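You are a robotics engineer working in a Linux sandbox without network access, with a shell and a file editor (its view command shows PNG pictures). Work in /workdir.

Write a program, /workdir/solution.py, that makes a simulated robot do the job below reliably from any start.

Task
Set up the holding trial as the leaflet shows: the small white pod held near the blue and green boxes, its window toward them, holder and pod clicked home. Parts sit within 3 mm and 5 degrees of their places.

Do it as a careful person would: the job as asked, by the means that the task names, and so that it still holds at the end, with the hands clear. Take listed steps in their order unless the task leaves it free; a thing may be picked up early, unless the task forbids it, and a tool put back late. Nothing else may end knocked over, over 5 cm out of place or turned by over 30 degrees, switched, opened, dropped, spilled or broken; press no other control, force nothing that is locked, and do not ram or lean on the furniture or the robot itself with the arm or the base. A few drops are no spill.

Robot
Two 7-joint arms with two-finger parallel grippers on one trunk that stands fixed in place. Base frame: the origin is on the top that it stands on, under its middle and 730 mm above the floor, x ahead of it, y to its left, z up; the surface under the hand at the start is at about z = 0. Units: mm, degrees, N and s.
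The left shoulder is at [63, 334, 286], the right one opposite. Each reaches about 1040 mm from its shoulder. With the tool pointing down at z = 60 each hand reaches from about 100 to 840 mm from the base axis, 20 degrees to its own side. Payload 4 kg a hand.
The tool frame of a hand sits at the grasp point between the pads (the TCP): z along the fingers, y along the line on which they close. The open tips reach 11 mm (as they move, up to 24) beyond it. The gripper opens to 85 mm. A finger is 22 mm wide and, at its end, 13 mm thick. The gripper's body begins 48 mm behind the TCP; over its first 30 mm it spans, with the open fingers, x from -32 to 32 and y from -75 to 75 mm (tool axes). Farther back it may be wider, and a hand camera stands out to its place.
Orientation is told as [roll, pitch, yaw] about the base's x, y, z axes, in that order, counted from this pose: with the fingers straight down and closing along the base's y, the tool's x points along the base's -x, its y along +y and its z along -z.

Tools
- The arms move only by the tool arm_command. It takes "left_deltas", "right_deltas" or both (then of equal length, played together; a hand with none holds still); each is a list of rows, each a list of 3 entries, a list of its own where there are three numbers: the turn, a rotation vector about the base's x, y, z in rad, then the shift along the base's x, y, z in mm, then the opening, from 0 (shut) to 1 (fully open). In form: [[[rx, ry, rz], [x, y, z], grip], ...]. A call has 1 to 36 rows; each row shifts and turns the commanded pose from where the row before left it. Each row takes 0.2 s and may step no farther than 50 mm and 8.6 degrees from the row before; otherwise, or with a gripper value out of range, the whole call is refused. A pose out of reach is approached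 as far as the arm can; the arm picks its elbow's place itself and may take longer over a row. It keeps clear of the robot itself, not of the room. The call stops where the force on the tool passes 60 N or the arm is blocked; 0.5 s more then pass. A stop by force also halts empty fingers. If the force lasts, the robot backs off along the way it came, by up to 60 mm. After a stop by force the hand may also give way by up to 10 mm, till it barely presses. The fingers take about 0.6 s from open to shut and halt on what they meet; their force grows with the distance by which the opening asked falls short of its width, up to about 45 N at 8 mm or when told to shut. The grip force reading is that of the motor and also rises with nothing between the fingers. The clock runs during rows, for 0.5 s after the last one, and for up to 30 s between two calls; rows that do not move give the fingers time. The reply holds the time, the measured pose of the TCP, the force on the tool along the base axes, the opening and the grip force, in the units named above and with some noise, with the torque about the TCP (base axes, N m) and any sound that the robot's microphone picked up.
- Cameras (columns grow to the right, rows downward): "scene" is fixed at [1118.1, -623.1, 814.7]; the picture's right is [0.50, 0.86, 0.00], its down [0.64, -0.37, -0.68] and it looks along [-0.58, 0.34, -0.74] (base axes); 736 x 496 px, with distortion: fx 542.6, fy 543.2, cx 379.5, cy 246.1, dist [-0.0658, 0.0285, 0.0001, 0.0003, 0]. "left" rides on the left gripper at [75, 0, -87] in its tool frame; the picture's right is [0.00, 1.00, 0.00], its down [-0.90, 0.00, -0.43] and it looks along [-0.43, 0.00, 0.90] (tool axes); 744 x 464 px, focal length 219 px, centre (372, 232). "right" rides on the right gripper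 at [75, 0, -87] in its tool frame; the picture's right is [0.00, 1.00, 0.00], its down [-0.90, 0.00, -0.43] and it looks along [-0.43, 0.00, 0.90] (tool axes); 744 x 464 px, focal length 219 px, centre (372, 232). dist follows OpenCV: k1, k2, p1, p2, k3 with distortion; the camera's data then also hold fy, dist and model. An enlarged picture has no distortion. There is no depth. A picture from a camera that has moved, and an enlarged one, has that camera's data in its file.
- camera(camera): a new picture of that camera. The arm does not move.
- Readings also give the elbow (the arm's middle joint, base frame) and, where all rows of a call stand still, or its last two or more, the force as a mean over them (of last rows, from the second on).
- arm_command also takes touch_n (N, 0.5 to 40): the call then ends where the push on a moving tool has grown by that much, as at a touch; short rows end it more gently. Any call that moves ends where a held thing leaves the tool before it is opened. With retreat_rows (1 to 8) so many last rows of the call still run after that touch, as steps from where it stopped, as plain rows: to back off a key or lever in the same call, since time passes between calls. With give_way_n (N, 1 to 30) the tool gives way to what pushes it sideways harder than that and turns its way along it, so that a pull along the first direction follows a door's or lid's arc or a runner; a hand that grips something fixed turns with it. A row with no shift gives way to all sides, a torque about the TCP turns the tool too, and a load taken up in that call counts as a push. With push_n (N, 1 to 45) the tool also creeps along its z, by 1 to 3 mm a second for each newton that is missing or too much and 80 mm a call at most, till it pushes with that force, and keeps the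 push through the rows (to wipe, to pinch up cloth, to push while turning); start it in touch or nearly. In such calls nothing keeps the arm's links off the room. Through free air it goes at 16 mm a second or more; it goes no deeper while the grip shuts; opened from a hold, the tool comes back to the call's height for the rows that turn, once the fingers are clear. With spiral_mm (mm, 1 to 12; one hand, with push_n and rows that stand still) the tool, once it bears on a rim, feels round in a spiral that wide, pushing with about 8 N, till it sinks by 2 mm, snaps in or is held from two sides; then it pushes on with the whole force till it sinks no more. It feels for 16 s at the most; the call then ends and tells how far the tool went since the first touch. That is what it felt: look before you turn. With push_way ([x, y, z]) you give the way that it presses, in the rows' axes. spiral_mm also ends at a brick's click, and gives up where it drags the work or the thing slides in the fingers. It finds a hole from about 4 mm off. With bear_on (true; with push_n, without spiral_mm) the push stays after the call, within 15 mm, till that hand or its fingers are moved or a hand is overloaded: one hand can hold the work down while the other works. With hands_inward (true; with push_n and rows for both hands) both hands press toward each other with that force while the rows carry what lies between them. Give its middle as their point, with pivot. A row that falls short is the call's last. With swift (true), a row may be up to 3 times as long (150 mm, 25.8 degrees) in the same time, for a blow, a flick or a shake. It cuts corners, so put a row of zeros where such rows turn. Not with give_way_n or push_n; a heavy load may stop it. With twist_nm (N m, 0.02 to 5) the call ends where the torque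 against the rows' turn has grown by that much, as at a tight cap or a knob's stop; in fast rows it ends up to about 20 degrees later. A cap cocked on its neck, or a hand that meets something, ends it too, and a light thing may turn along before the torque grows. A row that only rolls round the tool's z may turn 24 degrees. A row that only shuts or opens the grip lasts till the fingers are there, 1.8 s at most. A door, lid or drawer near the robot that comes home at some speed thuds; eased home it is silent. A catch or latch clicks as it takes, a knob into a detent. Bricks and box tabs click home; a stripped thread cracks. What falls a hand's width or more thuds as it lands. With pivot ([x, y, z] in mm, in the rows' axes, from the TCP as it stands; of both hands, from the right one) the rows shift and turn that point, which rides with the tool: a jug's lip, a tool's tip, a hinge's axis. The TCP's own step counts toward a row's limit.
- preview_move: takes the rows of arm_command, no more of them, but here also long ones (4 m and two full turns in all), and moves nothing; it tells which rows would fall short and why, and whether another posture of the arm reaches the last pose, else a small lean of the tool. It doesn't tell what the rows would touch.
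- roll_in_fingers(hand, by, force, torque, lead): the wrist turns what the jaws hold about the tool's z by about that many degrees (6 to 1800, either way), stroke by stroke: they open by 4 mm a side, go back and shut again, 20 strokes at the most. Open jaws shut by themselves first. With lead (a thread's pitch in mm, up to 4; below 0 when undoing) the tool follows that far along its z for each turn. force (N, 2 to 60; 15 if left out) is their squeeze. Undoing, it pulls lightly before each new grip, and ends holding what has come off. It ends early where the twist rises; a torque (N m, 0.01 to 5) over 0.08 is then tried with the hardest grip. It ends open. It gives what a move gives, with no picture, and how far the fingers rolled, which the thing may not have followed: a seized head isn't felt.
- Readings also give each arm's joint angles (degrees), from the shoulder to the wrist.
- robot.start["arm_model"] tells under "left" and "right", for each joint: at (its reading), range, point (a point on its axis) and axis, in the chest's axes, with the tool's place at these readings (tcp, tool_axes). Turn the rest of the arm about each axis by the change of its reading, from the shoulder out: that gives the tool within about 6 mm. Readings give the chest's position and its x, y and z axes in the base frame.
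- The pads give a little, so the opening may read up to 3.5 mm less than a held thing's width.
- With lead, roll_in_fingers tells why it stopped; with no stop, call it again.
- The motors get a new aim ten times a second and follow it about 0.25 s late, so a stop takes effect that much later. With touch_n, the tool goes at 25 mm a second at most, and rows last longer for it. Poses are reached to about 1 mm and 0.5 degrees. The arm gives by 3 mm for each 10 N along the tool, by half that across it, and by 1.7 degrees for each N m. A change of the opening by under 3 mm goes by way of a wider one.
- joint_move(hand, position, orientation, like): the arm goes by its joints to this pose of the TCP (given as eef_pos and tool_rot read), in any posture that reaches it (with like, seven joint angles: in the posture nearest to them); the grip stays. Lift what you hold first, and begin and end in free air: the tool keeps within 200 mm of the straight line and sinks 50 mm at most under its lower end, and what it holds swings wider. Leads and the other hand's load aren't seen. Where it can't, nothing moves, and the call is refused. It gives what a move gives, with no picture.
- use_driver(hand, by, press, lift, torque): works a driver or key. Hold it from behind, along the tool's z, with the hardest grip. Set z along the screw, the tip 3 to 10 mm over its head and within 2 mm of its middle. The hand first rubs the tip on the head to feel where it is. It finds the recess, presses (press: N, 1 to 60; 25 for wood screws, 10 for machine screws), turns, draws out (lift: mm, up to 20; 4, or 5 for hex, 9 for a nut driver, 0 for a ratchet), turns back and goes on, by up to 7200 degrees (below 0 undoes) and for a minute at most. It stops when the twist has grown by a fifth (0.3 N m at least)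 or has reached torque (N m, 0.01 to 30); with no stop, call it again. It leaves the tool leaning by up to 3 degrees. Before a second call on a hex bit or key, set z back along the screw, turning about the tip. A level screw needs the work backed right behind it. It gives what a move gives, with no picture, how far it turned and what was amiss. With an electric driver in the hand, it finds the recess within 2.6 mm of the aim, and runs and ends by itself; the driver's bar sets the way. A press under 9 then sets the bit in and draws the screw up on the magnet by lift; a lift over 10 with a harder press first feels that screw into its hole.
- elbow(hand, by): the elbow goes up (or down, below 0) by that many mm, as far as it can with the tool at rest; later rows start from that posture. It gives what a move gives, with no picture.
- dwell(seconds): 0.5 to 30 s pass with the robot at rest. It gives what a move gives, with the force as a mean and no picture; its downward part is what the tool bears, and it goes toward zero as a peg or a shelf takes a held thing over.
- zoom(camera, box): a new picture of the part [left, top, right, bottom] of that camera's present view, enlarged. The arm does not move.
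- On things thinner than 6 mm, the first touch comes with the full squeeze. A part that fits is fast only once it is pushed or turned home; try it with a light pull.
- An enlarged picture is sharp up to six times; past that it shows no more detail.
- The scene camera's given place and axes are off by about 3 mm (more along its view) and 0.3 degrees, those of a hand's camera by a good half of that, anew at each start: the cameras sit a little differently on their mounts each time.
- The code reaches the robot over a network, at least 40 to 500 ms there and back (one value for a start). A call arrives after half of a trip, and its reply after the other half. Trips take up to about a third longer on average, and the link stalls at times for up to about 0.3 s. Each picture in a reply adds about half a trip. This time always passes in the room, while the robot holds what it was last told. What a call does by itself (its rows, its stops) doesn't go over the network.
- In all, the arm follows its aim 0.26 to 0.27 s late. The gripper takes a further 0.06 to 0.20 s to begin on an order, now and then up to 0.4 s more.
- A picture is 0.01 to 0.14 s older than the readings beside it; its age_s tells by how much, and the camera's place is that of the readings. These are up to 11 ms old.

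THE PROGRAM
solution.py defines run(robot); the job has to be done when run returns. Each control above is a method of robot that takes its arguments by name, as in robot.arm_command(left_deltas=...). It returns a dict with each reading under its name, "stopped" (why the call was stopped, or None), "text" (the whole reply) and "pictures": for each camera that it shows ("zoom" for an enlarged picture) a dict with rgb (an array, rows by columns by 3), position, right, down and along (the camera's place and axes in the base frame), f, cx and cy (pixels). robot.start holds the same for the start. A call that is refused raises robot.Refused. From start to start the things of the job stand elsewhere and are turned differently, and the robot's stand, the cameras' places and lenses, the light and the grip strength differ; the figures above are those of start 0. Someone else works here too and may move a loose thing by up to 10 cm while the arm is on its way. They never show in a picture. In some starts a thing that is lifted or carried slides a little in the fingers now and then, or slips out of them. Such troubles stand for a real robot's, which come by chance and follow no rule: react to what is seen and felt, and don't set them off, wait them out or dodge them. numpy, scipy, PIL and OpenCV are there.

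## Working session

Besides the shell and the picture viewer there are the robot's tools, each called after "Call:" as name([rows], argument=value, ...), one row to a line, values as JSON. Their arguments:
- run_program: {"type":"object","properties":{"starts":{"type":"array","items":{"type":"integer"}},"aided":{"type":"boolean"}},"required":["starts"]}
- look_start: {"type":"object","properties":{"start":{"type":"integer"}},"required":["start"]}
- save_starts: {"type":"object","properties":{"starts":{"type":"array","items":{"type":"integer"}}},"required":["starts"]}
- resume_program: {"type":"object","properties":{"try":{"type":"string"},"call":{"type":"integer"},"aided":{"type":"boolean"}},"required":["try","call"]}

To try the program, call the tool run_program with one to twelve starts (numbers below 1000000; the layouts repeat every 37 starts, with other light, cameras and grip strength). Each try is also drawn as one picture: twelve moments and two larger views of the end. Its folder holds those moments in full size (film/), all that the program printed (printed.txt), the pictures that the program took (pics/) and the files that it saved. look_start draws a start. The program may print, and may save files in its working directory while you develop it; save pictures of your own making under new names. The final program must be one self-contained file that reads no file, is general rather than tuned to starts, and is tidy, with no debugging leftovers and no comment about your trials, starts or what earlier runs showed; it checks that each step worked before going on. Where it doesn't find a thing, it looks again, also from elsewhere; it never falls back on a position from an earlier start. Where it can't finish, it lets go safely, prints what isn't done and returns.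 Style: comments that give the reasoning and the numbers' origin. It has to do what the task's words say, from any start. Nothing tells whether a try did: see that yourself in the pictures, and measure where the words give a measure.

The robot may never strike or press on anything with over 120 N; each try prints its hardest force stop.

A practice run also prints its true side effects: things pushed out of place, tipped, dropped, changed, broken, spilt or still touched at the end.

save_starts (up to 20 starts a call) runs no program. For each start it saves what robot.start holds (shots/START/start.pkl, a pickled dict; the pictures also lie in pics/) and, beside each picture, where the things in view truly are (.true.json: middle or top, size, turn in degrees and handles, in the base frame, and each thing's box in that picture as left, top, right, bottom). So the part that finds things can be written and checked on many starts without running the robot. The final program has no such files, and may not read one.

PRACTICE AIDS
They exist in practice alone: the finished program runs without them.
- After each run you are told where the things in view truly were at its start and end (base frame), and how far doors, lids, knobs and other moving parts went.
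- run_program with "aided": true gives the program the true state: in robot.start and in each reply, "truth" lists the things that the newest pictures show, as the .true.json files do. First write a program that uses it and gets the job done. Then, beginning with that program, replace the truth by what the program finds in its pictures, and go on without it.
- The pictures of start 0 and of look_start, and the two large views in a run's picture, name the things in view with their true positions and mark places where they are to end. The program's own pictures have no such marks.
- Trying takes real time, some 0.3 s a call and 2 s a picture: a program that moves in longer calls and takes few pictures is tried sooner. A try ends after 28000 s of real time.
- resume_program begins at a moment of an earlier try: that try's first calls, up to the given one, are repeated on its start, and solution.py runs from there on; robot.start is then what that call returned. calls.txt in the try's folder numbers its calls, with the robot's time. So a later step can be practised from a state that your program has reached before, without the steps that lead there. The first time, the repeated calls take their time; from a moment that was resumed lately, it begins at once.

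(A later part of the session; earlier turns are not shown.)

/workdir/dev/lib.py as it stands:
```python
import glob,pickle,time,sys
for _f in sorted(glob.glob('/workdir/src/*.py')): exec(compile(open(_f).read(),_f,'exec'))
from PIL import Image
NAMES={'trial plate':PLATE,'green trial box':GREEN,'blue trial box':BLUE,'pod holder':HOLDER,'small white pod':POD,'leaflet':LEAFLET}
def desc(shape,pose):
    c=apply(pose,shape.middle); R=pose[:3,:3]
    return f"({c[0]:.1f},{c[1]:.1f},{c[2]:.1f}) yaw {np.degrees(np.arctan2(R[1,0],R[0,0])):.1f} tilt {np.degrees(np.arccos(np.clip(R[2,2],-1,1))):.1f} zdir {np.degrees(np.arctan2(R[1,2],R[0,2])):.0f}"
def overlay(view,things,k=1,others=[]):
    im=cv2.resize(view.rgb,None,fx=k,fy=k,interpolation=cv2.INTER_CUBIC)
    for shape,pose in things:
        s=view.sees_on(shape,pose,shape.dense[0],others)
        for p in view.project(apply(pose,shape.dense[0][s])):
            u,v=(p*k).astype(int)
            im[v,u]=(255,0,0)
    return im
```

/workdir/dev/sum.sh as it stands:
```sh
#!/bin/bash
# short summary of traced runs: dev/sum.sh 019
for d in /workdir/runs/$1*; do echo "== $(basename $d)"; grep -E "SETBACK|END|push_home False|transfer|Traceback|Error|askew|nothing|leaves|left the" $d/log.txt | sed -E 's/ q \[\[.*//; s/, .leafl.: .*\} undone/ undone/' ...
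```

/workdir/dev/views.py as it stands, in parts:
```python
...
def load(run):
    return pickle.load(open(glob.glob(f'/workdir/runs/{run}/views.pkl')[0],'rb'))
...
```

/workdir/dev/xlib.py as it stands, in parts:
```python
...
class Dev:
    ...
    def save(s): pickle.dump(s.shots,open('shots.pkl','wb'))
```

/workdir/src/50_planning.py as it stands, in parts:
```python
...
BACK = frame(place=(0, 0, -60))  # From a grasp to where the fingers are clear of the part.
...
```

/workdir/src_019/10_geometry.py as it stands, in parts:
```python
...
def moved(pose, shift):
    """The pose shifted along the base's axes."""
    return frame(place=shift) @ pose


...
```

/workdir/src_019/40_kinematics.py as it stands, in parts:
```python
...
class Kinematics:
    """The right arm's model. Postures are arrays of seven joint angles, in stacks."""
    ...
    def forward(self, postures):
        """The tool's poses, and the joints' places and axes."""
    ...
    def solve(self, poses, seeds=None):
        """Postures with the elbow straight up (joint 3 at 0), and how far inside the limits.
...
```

```bash
cd /workdir; dev/sum.sh 020 170 | grep -vE "no way there|no clear way"
```

```text
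== 020_start1
 137.6 c45   transfer w56 tilt 0->0 tip [ 0.  0. 17.] to (615.8,-382.7,30.0) y134.9 t0.0
 150.8 c51 !! SETBACK in confirm : the green box is not where it should be
 229.6 c88   transfer w56 tilt 1->0 tip [ 0.  0. 17.] to (615.8,-382.7,30.0) y134.9 t0.0
 300.9 c125   transfer w50 tilt 0->0 tip [ 0.  0. 31.] to (607.3,-374.3,74.0) y-45.2 t0.3
 372.5 c163   transfer w45 tilt 7->0 tip [ 0.  0. 71.] to (543.4,-310.1,72.5) y134.9 t0.0
 449.0 c205   transfer w38 tilt 0->0 tip [-10.  -0.  28.] to (543.8,-310.4,121.9) y134.7 t0.3
 547.3 c259 END {'green': ((616, -383, 30), 135.0, 0), 'blue ': ((607, -375, 74), 135.0, 0), 'holde': ((544, -310, 73), 135.0, 0), 'pod': ((544, -310, 122), 135.0, 0) und
== 020_start14
 133.2 c47   transfer w56 tilt 0->0 tip [ 0.  0. 17.] to (545.1,-311.9,30.0) y134.9 t0.0
 201.2 c84   transfer w50 tilt 0->0 tip [ 0.  0. 31.] to (536.4,-303.2,74.4) y-45.0 t0.2
 268.3 c122   transfer w35 tilt 20->20 tip [ 0. 11. 81.] to (472.8,-239.4,72.5) y134.9 t0.0
 357.6 c167   transfer w45 tilt 2->0 tip [ 0.  0. 71.] to (472.8,-239.4,72.5) y134.9 t0.0
 380.8 c177     arm_command {} heard pop stopped in row 3 : the held thing left the tool; the comma [474.2, -242.3, 139.7] w 0.0 
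 382.9 c177 !! SETBACK in pick : stopped in row 3 (right hand): the held thing left the tool; the commanded pose is now the measured one
 430.3 c204   search holder nothing 2 keys T(473, -240, 82) y135 t1
 495.1 c240   search holder nothing 2 keys T(473, -240, 82) y135 t1
 548.2 c266   search holder nothing 2 keys T(473, -240, 82) y135 t1
 615.2 c302   search holder nothing 2 keys T(473, -240, 82) y135 t1
 667.1 c328   search holder nothing 2 keys T(473, -240, 82) y135 t1
 733.5 c365   search holder nothing 2 keys T(473, -240, 82) y135 t1
 785.1 c391   search holder nothing 2 keys T(473, -240, 82) y135 t1
 851.4 c428   search holder nothing 2 keys T(473, -240, 82) y135 t1
 901.8 c454   search holder nothing 2 keys T(473, -240, 82) y135 t1
 967.8 c491   search holder nothing 2 keys T(473, -240, 82) y135 t1
1018.2 c517   search holder nothing 2 keys T(473, -240, 82) y135 t1
1083.9 c554   search holder nothing 2 keys T(473, -240, 82) y135 t1
1134.5 c580   search holder nothing 2 keys T(473, -240, 82) y135 t1
1200.2 c617   search holder nothing 2 keys T(473, -240, 82) y135 t1
1251.5 c643   search holder nothing 2 keys T(473, -240, 82) y135 t1
1318.4 c680   search holder nothing 2 keys T(473, -240, 82) y135 t1
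1371.4 c706   search holder nothing 2 keys T(473, -240, 82) y135 t1
1437.9 c743   search holder nothing 2 keys T(473, -240, 82) y135 t1
1489.4 c769   search holder nothing 2 keys T(473, -240, 82) y135 t1
1555.7 c806   search holder nothing 2 keys T(473, -240, 82) y135 t1
1606.4 c832   search holder nothing 2 keys T(473, -240, 82) y135 t1
1672.8 c869   search holder nothing 2 keys T(473, -240, 82) y135 t1
1678.4 c870 END {'green': ((545, -312, 30), 135.0, 0), 'blue ': ((537, -304, 74), 135.0, 0), 'holde': ((473, -240, 82), 135.0, 1), 'pod': ((587, -145, 30), 125.0, 0) undo
== 020_start18
 146.4 c45   transfer w56 tilt 0->0 tip [ 0.  0. 17.] to (615.8,-382.7,30.0) y135.0 t0.0
 221.1 c82   transfer w50 tilt 0->0 tip [ 0.  0. 31.] to (607.0,-374.1,74.2) y135.0 t0.1
 294.3 c119   transfer w45 tilt 48->40 tip [-4. -0. 70.] to (543.3,-310.3,72.5) y135.0 t0.0
 381.8 c161   transfer w38 tilt 0->0 tip [-10.  -0.  28.] to (544.7,-311.2,121.9) y134.9 t0.3
 522.8 c224 END {'green': ((616, -383, 30), 135.0, 0), 'blue ': ((608, -374, 74), 135.0, 0), 'holde': ((544, -311, 73), 135.0, 1), 'pod': ((545, -312, 122), 135.0, 1) und
== 020_start21
 146.2 c48   transfer w56 tilt 1->0 tip [ 0.  0. 17.] to (580.5,-347.5,30.0) y134.9 t0.0
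 219.2 c87   transfer w44 tilt 1->1 tip [ 0.  0. 31.] to (571.7,-338.3,74.0) y-44.9 t0.5
 293.6 c125   transfer w45 tilt 0->0 tip [ 0.  0. 71.] to (508.1,-274.9,72.5) y134.9 t0.0
 372.9 c165   transfer w38 tilt 7->1 tip [-10.  -0.  28.] to (509.6,-275.7,121.9) y134.7 t0.7
 486.9 c221 END {'green': ((581, -347, 30), 135.0, 0), 'blue ': ((573, -339, 74), 135.0, 0), 'holde': ((508, -275, 73), 135.0, 0), 'pod': ((509, -275, 122), 135.0, 0) und
== 020_start22
 135.1 c47   transfer w56 tilt 1->0 tip [ 0.  0. 17.] to (545.1,-311.9,30.0) y135.1 t0.0
 206.7 c85   transfer w50 tilt 0->1 tip [ 0.  0. 31.] to (536.4,-302.7,74.1) y-45.0 t0.6
 222.6 c92 !! SETBACK in confirm : the blue box is not where it should be
 327.3 c142   transfer w50 tilt 0->0 tip [ 0.  0. 31.] to (536.6,-302.9,74.0) y135.3 t0.4
 398.1 c180   transfer w45 tilt 20->20 tip [-3.  0. 72.] to (472.5,-239.6,72.5) y135.1 t0.0
 485.9 c225   transfer w38 tilt 0->0 tip [-10.  -0.  28.] to (473.1,-240.2,122.0) y134.9 t0.3
 584.9 c277 END {'green': ((545, -312, 30), 135.0, 0), 'blue ': ((536, -303, 74), 135.0, 0), 'holde': ((473, -240, 73), 135.0, 0), 'pod': ((473, -240, 122), 135.0, 0) und
== 020_start28
 150.5 c52   transfer w28 tilt 21->20 tip [-28. -10.  39.] to (684.4,-454.3,30.0) y134.8 t0.0
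 225.3 c91   transfer w50 tilt 2->1 tip [ 0.  0. 31.] to (676.0,-444.5,73.3) y135.1 t0.6
 265.8 c113   push_home False snapped False err place [2.4 0.7] F [-0.7, -3.1, -0.1]
 282.4 c124   push_home False snapped False err place [2.5 0.7] F [-0.1, -1.8, -0.8]
 343.4 c152   transfer w45 tilt 28->60 tip [ 2.  0. 70.] to (612.2,-381.7,72.5) y134.8 t0.0
 366.0 c160 !! SETBACK in confirm : the holder is not where it should be
 462.9 c208   transfer w45 tilt 28->60 tip [ 2.  0. 70.] to (612.2,-381.7,72.5) y134.8 t0.0
 585.9 c260   transfer w38 tilt 1->0 tip [-10.  -0.  28.] to (613.3,-382.0,122.0) y134.7 t0.1
 710.8 c322 END {'green': ((687, -453, 30), 135.0, 0), 'blue ': ((678, -445, 74), 136.0, 0), 'holde': ((614, -381, 73), 135.0, 0), 'pod': ((615, -381, 122), 135.0, 0) und
== 020_start3
 141.0 c45   transfer w56 tilt 0->0 tip [ 0.  0. 17.] to (616.0,-382.5,30.0) y135.1 t0.0
 214.1 c83   transfer w50 tilt 0->0 tip [ 0.  0. 31.] to (606.8,-373.8,74.1) y135.1 t0.1
 284.8 c120   transfer w45 tilt 0->0 tip [ 0.  0. 71.] to (543.4,-310.2,72.5) y135.1 t0.0
 365.0 c161   transfer w45 tilt 2->0 tip [ 0.  0. 71.] to (543.4,-310.2,72.5) y135.1 t0.0
 442.7 c202   transfer w45 tilt 1->0 tip [ 0.  0. 71.] to (543.4,-310.2,72.5) y135.1 t0.0
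 512.4 c241   transfer w45 tilt 1->0 tip [ 0.  0. 71.] to (543.4,-310.2,72.5) y135.1 t0.0
 587.9 c283   transfer w45 tilt 2->0 tip [ 0.  0. 71.] to (543.4,-310.2,72.5) y135.1 t0.0
 661.0 c323   transfer w45 tilt 1->0 tip [ 0.  0. 71.] to (543.4,-310.2,72.5) y135.1 t0.0
 734.0 c364   transfer w45 tilt 2->0 tip [ 0.  0. 71.] to (543.4,-310.2,72.5) y135.1 t0.0
 780.7 c390   push_home False snapped False err place [7.8 0.9] F [-1.2, 1.0, -0.8]
 830.7 c420   transfer w45 tilt 2->0 tip [ 0.  0. 71.] to (543.4,-310.2,72.5) y135.1 t0.0
 900.9 c460   transfer w45 tilt 1->0 tip [ 0.  0. 71.] to (543.4,-310.2,72.5) y135.1 t0.0
 965.3 c498   transfer w45 tilt 1->0 tip [ 0.  0. 71.] to (543.4,-310.2,72.5) y135.1 t0.0
1039.4 c538   transfer: none 1 1s
1039.4 c538   transfer w38 tilt 0->0 tip [ 0.  0. 28.] to (298.0,-48.1,14.0) y150.0 t90.0
1110.0 c572   transfer: none 1 0s
1110.0 c572   transfer w38 tilt 29->60 tip [-5.  0. 43.] to (298.0,-48.1,30.0) y-60.0 t0.0
1181.5 c619 END {'green': ((615, -383, 30), 135.0, 0), 'blue ': ((607, -374, 74), -45.0, 0), 'holde': ((544, -311, 73), 135.0, 1), 'pod': ((297, -48, 30), -60.0, 0) undon
== 020_start31
  40.0 c13   search green box nothing 4 keys T(794, -452, 21) y66 t0
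 201.6 c75   transfer w28 tilt 21->20 tip [-28. -10.  39.] to (615.8,-382.6,30.0) y135.0 t0.0
 289.1 c116   transfer w50 tilt 20->20 tip [ 0. -8. 39.] to (607.7,-374.6,74.1) y-44.9 t0.3
 370.7 c155   transfer: none 1 5s
 370.7 c155   transfer w35 tilt 24->60 tip [ 0.  3. 79.] to (322.1,8.0,56.5) y60.0 t0.0
 610.6 c275   transfer w45 tilt 0->0 tip [ 0.  0. 71.] to (543.4,-310.1,72.5) y135.0 t0.0
 685.1 c315   transfer w38 tilt 0->0 tip [-10.   0.  28.] to (544.0,-310.2,122.2) y135.0 t0.4
 798.4 c372 END {'green': ((616, -383, 30), 135.0, 0), 'blue ': ((607, -374, 74), -45.0, 0), 'holde': ((544, -310, 73), 135.0, 0), 'pod': ((545, -310, 123), 135.0, 0) und
== 020_start32
 132.8 c47   transfer w56 tilt 0->0 tip [ 0.  0. 17.] to (545.2,-311.9,30.0) y134.9 t0.0
 204.6 c85   transfer w50 tilt 1->0 tip [ 0.  0. 31.] to (536.3,-303.2,74.1) y-45.1 t0.5
 218.4 c92 !! SETBACK in confirm : the blue box is not where it should be
 312.6 c140   transfer w50 tilt 0->0 tip [ 0.  0. 31.] to (536.2,-303.8,73.9) y-44.8 t0.4
 380.1 c178   transfer w45 tilt 20->20 tip [ 4.  0. 70.] to (473.0,-239.3,72.5) y134.9 t0.0
 461.7 c221   search pod v[41, 42] m0.41 e225 iv1.5 (284.3,13.8,29.6) y-108.7 t0.6 T(284, 14, 30) y-107 t0 rival m0.40 e193 {'askew': True} 21s
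 497.5 c230 !! SETBACK in travel : the arm fell short
 610.4 c292   transfer w38 tilt 1->1 tip [-10.   0.  28.] to (474.1,-239.7,121.6) y135.1 t0.5
 713.1 c345 END {'green': ((545, -312, 30), 135.0, 0), 'blue ': ((537, -303, 74), -45.0, 0), 'holde': ((473, -239, 73), 135.0, 1), 'pod': ((474, -240, 122), 136.0, 1) und
== 020_start36
 144.0 c48   transfer w56 tilt 20->20 tip [-11.   0.  20.] to (615.5,-382.5,30.0) y134.8 t0.0
 204.2 c73   push_home False snapped False err place [4.5 1.5] F [-0.9, -0.5, 0.2]
 263.1 c101   transfer w50 tilt 0->0 tip [ 0.  0. 31.] to (606.8,-374.2,74.4) y135.0 t0.2
 274.7 c107 !! SETBACK in confirm : the blue box is not where it should be
 366.6 c156   transfer w50 tilt 0->0 tip [ 0.  0. 31.] to (606.3,-374.0,74.2) y-45.0 t0.5
 434.3 c193   transfer w45 tilt 0->0 tip [ 0.  0. 71.] to (543.3,-309.9,72.5) y134.8 t0.0
 510.4 c235   transfer w38 tilt 0->0 tip [-10.   0.  28.] to (543.7,-310.4,122.0) y134.9 t0.3
 604.2 c289 END {'green': ((615, -383, 30), 135.0, 0), 'blue ': ((607, -374, 74), -45.0, 0), 'holde': ((543, -310, 73), 135.0, 0), 'pod': ((544, -310, 122), 135.0, 0) und
== 020_start5
 147.0 c48   transfer w56 tilt 10->10 tip [ 0.  0. 21.] to (615.8,-382.7,30.0) y134.9 t0.0
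 175.6 c59 !! SETBACK in pick : the fingers met something on their way round the green box
 247.3 c94   transfer w56 tilt 10->10 tip [ 0.  0. 21.] to (615.8,-382.7,30.0) y134.9 t0.0
 323.6 c134   transfer w50 tilt 0->1 tip [ 0.  0. 31.] to (607.1,-374.2,74.0) y135.1 t0.5
 412.5 c173   transfer w45 tilt 0->0 tip [ 0.  0. 71.] to (543.5,-310.2,72.5) y134.9 t0.0
 492.5 c215   search pod v[39, 40] m0.46 e194 iv0.8 (332.3,-97.7,27.0) y-149.2 t89.9 T(337, -96, 14) y-59 t90 rival m0.45 e183 {'askew': True} 21s
 516.0 c221   transfer: none 1 1s
 516.0 c221   transfer w38 tilt 39->50 tip [-6.  0. 34.] to (353.7,-24.0,30.0) y-60.0 t0.0
 589.1 c254   transfer w38 tilt 0->0 tip [-10.  -0.  28.] to (544.0,-310.3,121.9) y134.8 t0.4
 689.6 c308 END {'green': ((616, -382, 30), 135.0, 0), 'blue ': ((607, -374, 74), -45.0, 0), 'holde': ((544, -310, 73), 135.0, 0), 'pod': ((544, -310, 122), 135.0, 0) und
== 020_start8
 130.6 c47   transfer w56 tilt 0->0 tip [ 0.  0. 17.] to (545.3,-311.8,30.0) y135.1 t0.0
 191.7 c84   transfer w50 tilt 0->0 tip [ 0.  0. 31.] to (536.8,-303.2,74.3) y-44.9 t0.2
 256.3 c122   transfer w45 tilt 0->0 tip [ 0.  0. 71.] to (472.7,-239.5,72.5) y135.1 t0.0
 335.8 c164   transfer w38 tilt 7->0 tip [-10.  -0.  28.] to (473.2,-239.8,121.8) y135.2 t0.5
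 441.3 c219 END {'green': ((545, -311, 30), 135.0, 0), 'blue ': ((537, -302, 74), -45.0, 0), 'holde': ((473, -239, 73), 135.0, 1), 'pod': ((473, -239, 122), 135.0, 1) und
```

```bash
cd /workdir && sed -n '/STEP pod/,$p' runs/020_start3/log.txt | head -50 | cut -c1-220; echo; echo ======; sed -n '/STEP holder/,$p' runs/020_start14/log.txt | head -60 | cut -c1-220
```

```text
1019.7 c527 STEP pod
1036.5 c536     posture fix [ 12.  -2.  20.   1. -11.  -4.   9.]
1039.4 c538   search pod v[107, 108] m0.71 e575 iv1.5 (464.7,-226.0,13.8) y-62.8 t89.8 T(465, -226, 14) y-114 t90 rival m0.47 e353  5s
1039.4 c538   transfer: none 1 1s
1039.4 c538   transfer w38 tilt 0->0 tip [ 0.  0. 28.] to (298.0,-48.1,14.0) y150.0 t90.0 q [[15, 38, 0, 112, 0, 30, 118], [49, 35, 0, 121, 0, 25, -79]] 0s
1052.0 c542     posture fix [ 14.  -1.  19.   0. -11.  -0.  11.]
1056.5 c545   confirm pod v109 m0.67 iv0.51 moved [0.4 0.9] (464.6,-225.7,13.9) y-43.2 t88.9 T(465, -226, 14) y-114 t90
1065.4 c551   hold v110 m0.74 change [-0.4 -0.1  0.8] [ 0.  -1.5  0.1] (464.3,-225.9,42.5) y-47.6 t87.4 T(464, -225, 44) y-137 t90 2s
1078.9 c556   hold v111 m0.51 change [ 0.1 -0.  -0.2] [-0.1  0.4  0. ] (296.6,-48.6,33.9) y-54.1 t90.3 T(297, -49, 35) y-28 t93 3s
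1081.4 c558     arm_command {'touch_n': 3} heard None stopped in row 11 : the force on the tool changed by as mu [297.6, -48.2, 38.2] w 37.9 
1089.2 c560 STEP pod
1110.0 c572   search pod v[112, 113] m0.59 e392 iv1.5 (297.4,-48.3,13.7) y129.1 t88.9 T(298, -48, 14) y-30 t90 rival m0.38 e179  4s
1110.0 c572   transfer: none 1 0s
1110.0 c572   transfer w38 tilt 29->60 tip [-5.  0. 43.] to (298.0,-48.1,30.0) y-60.0 t0.0 q [[77, 40, 0, 120, 49, 38, -150], [80, 63, 0, 85, 34, 86, 20]] 0s
1124.7 c576     posture fix [-24.  -2. -32.  -1.  13.   6. -14.]
1130.0 c579   confirm pod v114 m0.48 iv0.55 moved [0.7 0.5] (297.5,-48.1,13.1) y138.4 t89.3 T(298, -48, 14) y-30 t90
1139.2 c585   hold v115 m0.65 change [-0.  -0.1  0. ] [-0.  -0.   0.1] (296.7,-49.0,43.2) y150.1 t89.1 T(297, -49, 44) y67 t90 3s
1151.3 c589   hold v116 m0.74 change [ 0.2  0.  -0.3] [-0.   0.   0.1] (296.1,-48.0,49.5) y-59.9 t0.2 T(296, -47, 49) y-60 t1 3s
1154.1 c591     arm_command {'touch_n': 3} heard None stopped in row 10 : the force on the tool changed by as mu [285.7, -28.3, 54.4] w 38.1 
1162.6 c593 STEP pod
1163.9 c595 !! SETBACK in travel : joint_move was refused: it found no way there; nothing moved
1163.9 c595 overview (0,)
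1165.2 c597 !! SETBACK in travel : joint_move was refused: it found no way there; nothing moved
1165.2 c597 overview (0,)
1166.5 c599 !! SETBACK in travel : joint_move was refused: it found no way there; nothing moved
1166.5 c599 overview (0,)
1167.8 c601 !! SETBACK in travel : joint_move was refused: it found no way there; nothing moved
1167.8 c601 overview (0,)
1169.2 c603 !! SETBACK in travel : joint_move was refused: it found no way there; nothing moved
1169.2 c603 overview (0,)
1170.5 c605 !! SETBACK in travel : joint_move was refused: it found no way there; nothing moved
1170.5 c605 overview (0,)
1171.8 c607 !! SETBACK in travel : joint_move was refused: it found no way there; nothing moved
1171.8 c607 overview (0,)
1173.1 c609 !! SETBACK in travel : joint_move was refused: it found no way there; nothing moved
1173.1 c609 overview (0,)
1174.4 c611 !! SETBACK in travel : joint_move was refused: it found no way there; nothing moved
1174.4 c611 overview (0,)
1175.7 c613 !! SETBACK in travel : joint_move was refused: it found no way there; nothing moved
1175.7 c613 overview (0,)
1177.1 c615 !! SETBACK in travel : joint_move was refused: it found no way there; nothing moved
1177.1 c615 overview (0,)
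1178.5 c617 !! SETBACK in travel : joint_move was refused: it found no way there; nothing moved
1181.5 c619 END {'green': ((615, -383, 30), 135.0, 0), 'blue ': ((607, -374, 74), -45.0, 0), 'holde': ((544, -311, 73), 135.0, 1), 'pod': ((297, -48, 30), -60.0, 0), 'leafl': ((338, -558, 133), 138.0, 0), 'plate': ((590,

======
 248.7 c110 STEP holder
 255.4 c114     posture fix [16. -1. 17.  0. -1.  0.  2.]
 265.4 c120     posture fix [-19.   0. -22.  -1.   1.  -1.  -4.]
 268.3 c122   search holde v[24, 25] m0.81 e894 iv1.2 (186.1,-262.2,56.7) y-61.6 t0.1 T(186, -262, 57) y-62 t0 rival m0.32 e414  11s
 268.3 c122   transfer w35 tilt 20->20 tip [ 0. 11. 81.] to (472.8,-239.4,72.5) y134.9 t0.0 q [[28, 20, 0, 137, 0, 44, 0], [0, 22, 0, 126, -39, 22, -100]] 2s
 281.2 c126     posture fix [23. -2. 27.  1. -6. -1.  9.]
 285.6 c129   confirm holde v26 m0.71 iv0.59 moved [0.3 0.4] (186.0,-262.5,56.7) y-61.7 t0.4 T(186, -262, 57) y-62 t0
 294.9 c135   hold v27 m0.64 change [ 0.2 -0.2 -0.2] [ 0.2  0.2 -0. ] (187.2,-262.6,86.2) y-61.7 t0.1 T(187, -262, 86) y-62 t0 5s
 309.2 c140   hold v28 m0.74 change [-0.1 -0.1 -0.1] [0.1 0.2 0.1] (474.6,-242.1,108.6) y135.0 t0.3 T(475, -242, 108) y135 t0 5s
 311.7 c142   confirm plate v29 m0.76 iv0.43 moved [0.3 0.5] (519.8,-286.4,17.3) y134.9 t0.5 T(520, -286, 17) y135 t0
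 313.3 c144     arm_command {'touch_n': 5} heard None stopped in row 19 : the force on the tool changed by as mu [461.1, -253.6, 129.5] w 35.9 
 318.9 c146   hold v30 m0.63 change [-0.   0.2  0.2] [-0.2  0.   0.1] (473.5,-239.7,84.4) y135.0 t0.4 T(473, -240, 84) y135 t1 6s
 325.6 c150     arm_command {'touch_n': 24} heard snap None [462.2, -253.9, 112.1] w 35.5 
 328.4 c151   push_home True snapped True err place [7.3 0.6] F [-0.5, 0.8, 0.3]
 334.1 c155   confirm holde v31 m0.75 iv0.53 moved [1.7 1.4] (474.4,-240.0,72.6) y134.8 t1.4 T(474, -241, 73) y135 t2
 334.1 c155 STEP holder
 357.6 c167   transfer w45 tilt 2->0 tip [ 0.  0. 71.] to (472.8,-239.4,72.5) y134.9 t0.0 q [[11, 30, 0, 106, -2, 44, -54], [12, 30, 0, 107, 0, 43, -57]] 9s
 370.9 c171     posture fix [-16.  -1. -22.  -0.  11.  -2. -11.]
 373.9 c173   confirm holde v34 m0.82 iv0.52 moved [0.3 0.3] (473.5,-240.8,73.2) y135.2 t2.0 T(474, -241, 73) y135 t2
 380.8 c177     arm_command {} heard pop stopped in row 3 : the held thing left the tool; the comma [474.2, -242.3, 139.7] w 0.0 
 382.9 c177 !! SETBACK in pick : stopped in row 3 (right hand): the held thing left the tool; the commanded pose is now the measured one
 389.0 c180 overview (0,)
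 427.5 c202     posture fix [13. -1. 18.  0. -5. -2.  5.]
 430.3 c204   search holder nothing 2 keys T(473, -240, 82) y135 t1
 430.3 c204 STEP blue box
 441.4 c208     posture fix [-13.  -1. -18.  -1.   9.   6.  -8.]
 453.3 c216 STEP holder
 453.3 c216 overview (0,)
 462.3 c220     posture fix [12. -1. 17.  0. -4.  2.  5.]
 492.4 c238     posture fix [14. -1. 19.  1. -5. -3.  5.]
 495.1 c240   search holder nothing 2 keys T(473, -240, 82) y135 t1
 495.1 c240 overview (1,)
 495.1 c240 !! SETBACK in travel : there is no clear way for the hand
 495.1 c240 overview (0,)
 513.5 c245     posture fix [-24.  -1. -34.  -1.   8.  -5.  -9.]
 545.4 c264     posture fix [13. -1. 19.  1. -5. -3.  5.]
 548.2 c266   search holder nothing 2 keys T(473, -240, 82) y135 t1
 548.2 c266 STEP blue box
 558.6 c270     posture fix [-11.  -0. -17.  -1.   7.   7.  -7.]
 570.8 c277 STEP holder
 570.8 c277 overview (0,)
 612.4 c300     posture fix [14. -1. 20.  1. -5. -3.  6.]
 615.2 c302   search holder nothing 2 keys T(473, -240, 82) y135 t1
 615.2 c302 overview (1,)
 615.2 c302 !! SETBACK in travel : there is no clear way for the hand
 615.2 c302 overview (0,)
 632.8 c307     posture fix [-24.  -1. -34.  -1.   9.  -5.  -9.]
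 664.3 c326     posture fix [13. -1. 19.  1. -5. -2.  5.]
 667.1 c328   search holder nothing 2 keys T(473, -240, 82) y135 t1
 667.1 c328 STEP blue box
 676.7 c332     posture fix [-12.  -0. -18.  -1.   8.   7.  -7.]
 690.4 c340 STEP holder
 690.4 c340 overview (0,)
 699.6 c344     posture fix [12. -1. 17.  1. -4.  2.  5.]
 707.7 c350     posture fix [11. -1. 16.  0. -4.  2.  4.]
 730.7 c363     posture fix [13. -1. 19.  1. -5. -3.  5.]
 733.5 c365   search holder nothing 2 keys T(473, -240, 82) y135 t1
 733.5 c365 overview (1,)
 733.5 c365 !! SETBACK in travel : there is no clear way for the hand
 733.5 c365 overview (0,)
```

```bash
cd /workdir && sed -n '590,600p' runs/020_start3/calls.txt | cut -c1-400; grep -n -B8 -A6 "SETBACK" runs/020_start31/log.txt | cut -c1-220 | head -60; grep -B8 -A3 "fell short" runs/020_start32/log.txt | cut -c1-220
```

```text
590 1154.1 s arm_command
591 1156.8 s arm_command
592 1157.9 s arm_command
593 1162.6 s arm_command
594 1163.9 s arm_command
595 1165.2 s arm_command
596 1166.5 s arm_command
597 1167.8 s arm_command
598 1169.2 s arm_command
599 1170.5 s arm_command
600 1171.8 s arm_command
43- 370.7 c155   search holde v[28, 29] m0.81 e969 iv1.3 (421.5,-281.4,20.6) y-131.0 t83.6 T(421, -281, 21) y-131 t84 rival m0.37 e509  12s
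44- 370.7 c155   transfer: none 1 5s
45- 370.7 c155   transfer w35 tilt 24->60 tip [ 0.  3. 79.] to (322.1,8.0,56.5) y60.0 t0.0 q [[-6, 45, 0, 99, -16, 56, -23], [21, 59, 0, 85, -42, 85, 153]] 3s
46- 385.8 c161   confirm holde v30 m0.71 iv0.58 moved [0.3 0.1] (421.6,-281.7,20.8) y-131.0 t83.7 T(421, -281, 21) y-131 t84
47- 395.3 c167   hold v31 m0.69 change [-0.4 -0.  -0.1] [ 0.   0.1 -0.4] (421.8,-281.3,52.1) y-130.5 t83.2 T(421, -281, 52) y-130 t83 6s
48- 408.9 c171   hold v32 m0.72 change [-0.1  0.1  0.2] [-0.1 -0.1 -0.1] (323.6,7.1,75.9) y59.9 t0.2 T(324, 7, 75) y60 t1 6s
49- 411.5 c173     arm_command {'touch_n': 3} heard None stopped in row 11 : the force on the tool changed by as mu [338.1, -2.5, 91.3] w 35.6 
50- 419.2 c175 STEP holder
51: 437.3 c183 !! SETBACK in travel : joint_move was refused: it found no way there; nothing moved
52- 437.3 c183 overview (0,)
53- 446.2 c187     posture fix [-13.  -0. -18.  -1.   4.  -2.  -5.]
54- 477.7 c206     posture fix [13. -1. 18.  0. -5. -2.  5.]
55- 480.5 c208 STEP blue box
56- 500.9 c217     posture fix [ 13.  -1.  17.   1. -12.  -5.  10.]
57- 503.7 c219 STEP holder
58- 511.0 c223     posture fix [ 25.  -3.  31.   1. -16.  -4.  16.]
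59: 523.1 c228 !! SETBACK in travel : joint_move was refused: it found no way there; nothing moved
60- 523.1 c228 overview (0,)
61- 562.3 c250     posture fix [14. -1. 19.  0. -5. -2.  5.]
62- 565.2 c252 STEP blue box
63- 575.2 c256     posture fix [-15.  -1. -23.  -0.  15.  -3. -12.]
64- 589.3 c264 STEP holder
65- 610.6 c275   search holde v[47, 48] m0.71 e860 iv1.3 (323.7,7.0,56.2) y59.3 t0.4 T(324, 7, 57) y60 t0 rival m0.33 e473  5s
 428.5 c203     arm_command {'touch_n': 24} heard snap None [475.8, -241.7, 107.5] w 44.9 
 431.6 c204   push_home True snapped True err place [0.3 0.4] F [-0.2, -0.1, 0.0]
 437.4 c208   confirm holde v40 m0.84 iv0.59 moved [0.4 0.6] (473.2,-239.5,72.7) y135.0 t0.6 T(473, -239, 73) y135 t1
 437.4 c208 STEP pod
 458.7 c219     posture fix [ 15.  -2.  23.   1. -13.  -3.  12.]
 461.7 c221   search pod v[41, 42] m0.39 e204 iv1.5 (283.8,14.1,28.0) y-108.5 t1.3 T(284, 14, 30) y-107 t0 rival m0.37 e151  13s
 461.7 c221   search pod v[41, 42] m0.41 e225 iv1.5 (284.3,13.8,29.6) y-108.7 t0.6 T(284, 14, 30) y-107 t0 rival m0.40 e193 {'askew': True} 21s
 482.5 c227   search pod v[41, 42, 43] m0.42 e342 iv2.2 (284.2,13.8,29.2) y-108.0 t0.8 T(284, 14, 30) y-107 t0 rival m0.43 e292  10s
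 497.5 c230 !! SETBACK in travel : the arm fell short
 497.5 c230 overview (0,)
 506.9 c234     posture fix [-30.  -2. -43.  -1.  10.  -7. -11.]
 538.9 c253     posture fix [14. -1. 19.  0. -5. -2.  5.]
```

```bash
cd /workdir && ls runs/020_start3 runs/020_start3/film; sed -n '/STEP holder/,/STEP pod/p' runs/020_start3/log.txt | grep -vE "posture fix|confirm plate|STEP|transfer" | cut -c1-200 | head -64
```

```text
runs/020_start3:
calls.txt
film
film.png
log.txt
pics
printed.txt
solution.py
views.pkl

runs/020_start3/film:
00_0s.png
01_78s.png
02_118s.png
03_165s.png
04_210s.png
05_299s.png
06_381s.png
07_525s.png
08_650s.png
09_890s.png
10_1047s.png
11_1182s.png
 284.8 c120   search holde v[24, 25] m0.68 e919 iv1.4 (391.9,-351.8,56.5) y127.6 t0.2 T(392, -352, 57) y128 t0 rival m0.27 e494  15s
 304.3 c127   confirm holde v26 m0.82 iv0.54 moved [0.2 0.5] (391.7,-351.9,56.7) y127.8 t0.6 T(392, -352, 57) y128 t0
 313.8 c133   hold v27 m0.70 change [ 0.4 -0.1 -0.4] [ 0.   0.5 -0. ] (392.1,-351.9,86.5) y127.6 t0.1 T(392, -352, 86) y128 t0 3s
 320.4 c136   hold v28 m0.71 change [0.  0.1 0. ] [-0.2  0.   0. ] (544.1,-311.6,107.5) y135.0 t0.3 T(544, -311, 107) y135 t0 7s
 325.4 c140     arm_command {'touch_n': 5} heard None stopped in row 19 : the force on the tool changed by as mu [544.5, -311.3, 121.3] w 45.0 
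 331.0 c142   hold v30 m0.69 change [-0.  -0.   0.1] [-0.  0. -0.] (543.6,-310.5,84.2) y135.0 t0.3 T(543, -310, 84) y135 t0 7s
 337.0 c145     arm_command {'touch_n': 24} heard snap None [546.9, -312.6, 109.5] w 45.0 
 339.3 c146   push_home True snapped True err place [3.2 0.4] F [-0.7, 1.0, -0.3]
 345.4 c150   confirm holde v31 m0.79 iv0.52 moved [1.7 1.5] (544.9,-311.0,72.8) y134.9 t1.5 T(545, -311, 73) y135 t2
 381.6 c167   confirm holde v34 m0.81 iv0.52 moved [0.3 0.4] (545.0,-310.9,73.3) y134.9 t2.1 T(545, -311, 73) y135 t2
 389.2 c171     arm_command {} heard pop None [546.0, -311.6, 140.8] w 44.9 
 391.7 c173   hold v35 m0.71 change [ 0.3 -0.1  0.3] [ 0.2  0.7 -0. ] (544.9,-310.4,103.0) y135.0 t1.5 T(545, -310, 102) y135 t1 7s
 397.1 c176   hold v36 m0.71 change [ 0.1 -0.1  0.1] [ 0.2  0.4 -0. ] (543.6,-310.8,108.9) y135.0 t0.3 T(543, -311, 108) y135 t1 7s
 401.7 c180     arm_command {'touch_n': 5} heard None stopped in row 16 : the force on the tool changed by as mu [544.1, -310.3, 126.7] w 44.9 
 405.5 c181     arm_command {'push_n': 8, 'spiral_mm': 3} heard None stopped in row 3 : it sank and bears again, or is held fro [544.3, -310.6, 115.9] w 44.9 [0.4, -0.1, -5.4]
 409.6 c183   hold v38 m0.68 change [ 0. -0.  0.] [0.  0.1 0.1] (543.7,-310.1,78.4) y134.9 t0.1 T(543, -310, 78) y135 t0 6s
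 414.9 c186     arm_command {'touch_n': 24} heard snap None [545.9, -311.0, 110.2] w 44.9 
 417.3 c187   push_home True snapped True err place [2.  0.4] F [-0.4, 0.4, 0.2]
 423.2 c191   confirm holde v39 m0.79 iv0.52 moved [1.3 1.1] (544.7,-310.3,72.8) y134.7 t1.0 T(545, -310, 73) y135 t1
 455.1 c208   confirm holde v42 m0.81 iv0.49 moved [0.4 0.1] (544.4,-310.2,73.3) y134.9 t1.4 T(545, -310, 73) y135 t1
 462.3 c212     arm_command {} heard pop None [544.6, -312.4, 140.5] w 45.3 
 464.8 c214   hold v43 m0.72 change [0.1 0.1 0.1] [-0.5 -0.4 -0.1] (543.3,-311.6,103.7) y134.8 t0.7 T(544, -312, 103) y135 t1 5s
 469.7 c217   hold v44 m0.74 change [ 0.   0.1 -0. ] [-0.2 -0.1 -0. ] (542.5,-310.1,108.1) y135.1 t0.4 T(543, -310, 107) y135 t0 6s
 474.6 c221     arm_command {'touch_n': 5} heard None stopped in row 19 : the force on the tool changed by as mu [544.2, -310.3, 120.6] w 45.3 
 480.2 c223   hold v46 m0.73 change [0.1 0.  0. ] [-0.1  0.1 -0.1] (543.2,-309.8,84.1) y135.2 t0.2 T(543, -310, 84) y135 t0 6s
 482.9 c225     arm_command {'touch_n': 24} heard snap None [546.2, -310.6, 109.7] w 44.9 
 487.0 c226   push_home True snapped True err place [2.2 0.3] F [-0.8, 1.4, 1.1]
 493.2 c230   confirm holde v47 m0.80 iv0.49 moved [1.8 1.4] (545.0,-310.5,73.2) y135.0 t1.4 T(545, -310, 73) y135 t2
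 526.1 c247   confirm holde v50 m0.80 iv0.49 moved [0.7 0.5] (544.5,-310.1,73.6) y135.1 t1.8 T(545, -310, 73) y135 t2
 533.7 c251     arm_command {} heard pop None [547.3, -310.8, 140.1] w 44.8 
 536.2 c253   hold v51 m0.76 change [-0.4  0.   0.4] [-0.4 -1.3  0. ] (545.2,-309.8,102.4) y135.3 t0.8 T(546, -310, 102) y135 t0 4s
 541.2 c256   hold v52 m0.75 change [-0.1  0.1  0.1] [-0.1  0.   0. ] (544.3,-308.9,107.6) y135.3 t0.1 T(545, -309, 107) y135 t0 3s
 545.5 c260     arm_command {'touch_n': 5} heard None stopped in row 16 : the force on the tool changed by as mu [544.6, -311.1, 126.2] w 44.8 
 549.3 c261     arm_command {'push_n': 8, 'spiral_mm': 3} heard None stopped in row 3 : it sank and bears again, or is held fro [544.3, -311.3, 115.6] w 44.8 [-0.2, 0.0, -5.5]
 553.5 c263   hold v54 m0.74 change [ 0.2 -0.1 -0.3] [ 0.1  0.  -0. ] (542.7,-310.1,78.5) y135.3 t0.1 T(543, -310, 78) y135 t0 4s
 559.8 c267     arm_command {'touch_n': 24} heard snap None [548.3, -312.6, 103.0] w 44.9 
 562.7 c268   push_home True snapped True err place [7.7 0.6] F [-2.0, 0.4, 0.6]
 568.7 c272   confirm holde v55 m0.73 iv0.49 moved [2.4 2. ] (545.6,-310.8,73.0) y134.4 t1.9 T(545, -310, 74) y135 t2
 602.5 c289   confirm holde v58 m0.81 iv0.49 moved [0.6 0.4] (545.3,-310.5,73.9) y135.1 t2.4 T(545, -310, 74) y135 t2
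 609.7 c293     arm_command {} heard pop None [545.8, -311.5, 141.5] w 45.3 
 612.2 c295   hold v59 m0.70 change [0.  0.  0.1] [-0.5 -0.6 -0.1] (543.7,-310.6,104.1) y135.2 t1.6 T(544, -311, 104) y135 t1 4s
 617.5 c298   hold v60 m0.76 change [-0.   0.3 -0.2] [-0.4 -0.4  0. ] (543.3,-310.2,106.8) y135.2 t0.6 T(544, -310, 106) y135 t1 4s
 621.9 c302     arm_command {'touch_n': 5} heard None stopped in row 19 : the force on the tool changed by as mu [544.2, -310.8, 120.7] w 45.3 
 627.5 c304   hold v62 m0.72 change [ 0.1 -0.  -0. ] [-0.   0.1 -0. ] (543.0,-310.0,83.9) y135.1 t0.1 T(543, -310, 83) y135 t0 3s
 633.2 c307     arm_command {'touch_n': 24} heard snap None [546.7, -311.3, 109.4] w 44.8 
 635.5 c308   push_home True snapped True err place [2.4 0.6] F [-2.3, 1.6, 0.4]
 641.5 c312   confirm holde v63 m0.80 iv0.49 moved [2.  1.5] (545.2,-310.9,73.1) y135.0 t1.5 T(545, -311, 73) y135 t2
 674.4 c329   confirm holde v66 m0.80 iv0.49 moved [0.7 0.6] (544.8,-310.6,73.2) y135.0 t1.9 T(545, -311, 73) y135 t2
 681.7 c333     arm_command {} heard pop None [545.7, -312.1, 141.4] w 44.7 
 684.2 c335   hold v67 m0.72 change [-0.2  0.1 -0.3] [-0.5 -0.9 -0. ] (543.9,-311.1,103.5) y135.2 t1.1 T(544, -311, 103) y135 t1 3s
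 688.9 c338   hold v68 m0.76 change [-0.   0.1  0. ] [-0.3 -0.   0. ] (543.4,-310.8,108.3) y135.1 t0.3 T(544, -311, 108) y135 t0 2s
 693.0 c342     arm_command {'touch_n': 5} heard None stopped in row 19 : the force on the tool changed by as mu [544.2, -311.0, 121.6] w 44.7 
 698.6 c344   hold v70 m0.73 change [-0.   0.1  0.3] [-0.1  0.2  0. ] (543.2,-310.1,84.0) y135.2 t0.5 T(543, -310, 84) y135 t0 3s
 707.6 c349     joint_move {'hand': 'right', 'position': [547.4, -311.9, 102.1], 'orientation': [-0.5999999999999976, 0.09999999999999377, -44.89999999999999], 'like': [1.2, 37.4, -1.5, 94.3, 1.7, 48.
 708.6 c349   push_home True snapped True err place [9.3 0.6] F [-1.4, 1.3, 0.9]
 715.0 c353   confirm holde v71 m0.80 iv0.48 moved [2.4 1.6] (545.6,-310.8,73.2) y134.9 t1.6 T(545, -311, 74) y135 t2
 747.2 c370   confirm holde v74 m0.80 iv0.49 moved [0.5 0.5] (545.3,-310.5,74.1) y135.1 t2.0 T(545, -311, 74) y135 t2
 754.3 c374     arm_command {} heard pop None [546.8, -311.1, 141.0] w 44.7 
 756.8 c376   hold v75 m0.73 change [-0.2  0.1  0.1] [-0.4 -0.7 -0. ] (544.5,-309.9,104.0) y135.0 t1.4 T(545, -310, 104) y135 t1 3s
 761.4 c379   hold v76 m0.76 change [ 0.1  0.2 -0.3] [-0.3 -0.1 -0. ] (543.8,-311.1,108.5) y135.0 t0.3 T(544, -311, 108) y135 t0 3s
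 765.4 c383     arm_command {'touch_n': 5} heard None stopped in row 19 : the force on the tool changed by as mu [545.3, -311.8, 120.5] w 44.7 
 771.0 c385   hold v78 m0.74 change [ 0.1 -0.   0.2] [ 0.   0.3 -0. ] (543.7,-310.1,84.3) y135.2 t0.6 T(544, -310, 84) y135 t0 3s
 780.7 c390   push_home False snapped False err place [7.8 0.9] F [-1.2, 1.0, -0.8]
 785.7 c394   hold v79 m0.73 change [ 1.9 -0.2 -9.8] [ 0.5  2.8 -0. ] (542.6,-309.1,116.4) y135.1 t2.8 T(543, -309, 116) y135 t3 2s
```

```bash
cd /workdir && python - <<'E'
from PIL import Image
ims=[Image.open(f'runs/020_start3/film/{n}.png').convert('RGB') for n in ('11_1182s','01_78s')]+[Image.open('runs/020_start14/film/'+sorted(__import__('os').listdir('runs/020_start14/film'))[-1]).convert('RGB'),Image.open('runs/019_start9/film/'+sorted(__import__('os').listdir('runs/019_start9/film'))[-1]).convert('RGB')]
w,h=ims[0].size; print(w,h)
o=Image.new('RGB',(2*w,2*h))
for i,m in enumerate(ims): o.paste(m.resize((w,h)),((i%2)*w,(i//2)*h))
o.save('v.png')
E
```

```text
640 400
```

View /workdir/v.png

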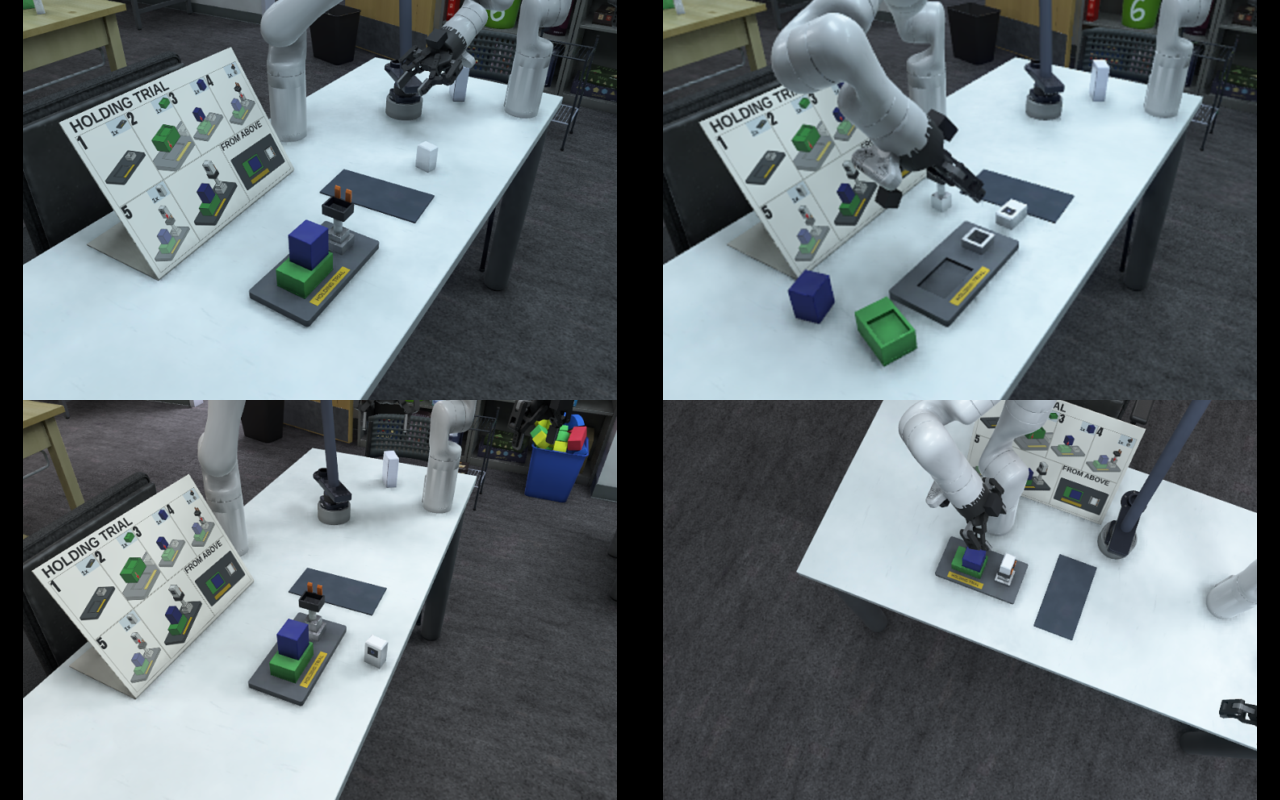

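```bash
cd /workdir && cat > /tmp/g.py <<'E'
exec(open('/workdir/dev/views.py').read().split("if __name__")[0])
D=load('020_start3'); d=D['views'][116]; print(np.round(d['tool'],4).tolist())
K=Kinematics(D['start']); t=moved(d['tool']@BACK,(0,0,60)); q=K.solve(t[None])[0]; print(q.round(), K.forward(q)[1].round())
m=D['start']['arm_model']; print(m['left']['range'], m['left']['at'], m['right']['range'])
for r in ('020_start3','020_start14','019_start9','020_start32'):
    s=load(r)['start']; print(s['left_eef_pos'],s['left_joint angles'],s['left_elbow'])
E
OMP_NUM_THREADS=1 python /tmp/g.py
```

```text
[[-0.2492, 0.8652, 0.4352, 284.2], [0.43, 0.5015, -0.7507, -27.3], [-0.8678, 0.0, -0.497, 73.5], [0.0, 0.0, 0.0, 1.0]]
[[ 84.  56.   0.  76.  32. 101.  27.]] [[[  60. -330.  158.]
  [  65. -331.  286.]
  [  91. -159.  405.]
  [ 104.   14.  524.]
  [ 115.  171.  387.]
  [ 123.  250.  317.]
  [ 196.  124.  234.]]]
[[-175.0, 175.0], [-126.0, 126.0], [-175.0, 175.0], [2.0, 145.0], [-175.0, 175.0], [-117.0, 117.0], [-175.0, 175.0]] [38.82, 46.45, -0.26, 37.84, 0.21, 95.67, 141.07] [[-175.0, 175.0], [-126.0, 126.0], [-175.0, 175.0], [2.0, 145.0], [-175.0, 175.0], [-117.0, 117.0], [-175.0, 175.0]]
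[540.2, -58.8, 297.6] [38.8, 46.5, -0.3, 37.8, 0.2, 95.7, 141.1] [302.4, 143.4, 578.0]
[538.8, -70.3, 300.1] [39.8, 47.9, 0.1, 34.5, 0.0, 97.6, 140.3] [302.9, 135.7, 568.2]
[452.5, -81.0, 292.8] [50.6, 37.2, 9.5, 56.4, -5.7, 86.8, 137.4] [228.6, 136.2, 622.9]
[539.1, -67.6, 322.3] [39.5, 48.5, -0.4, 29.1, 0.3, 102.3, 140.4] [306.6, 133.3, 565.1]
```

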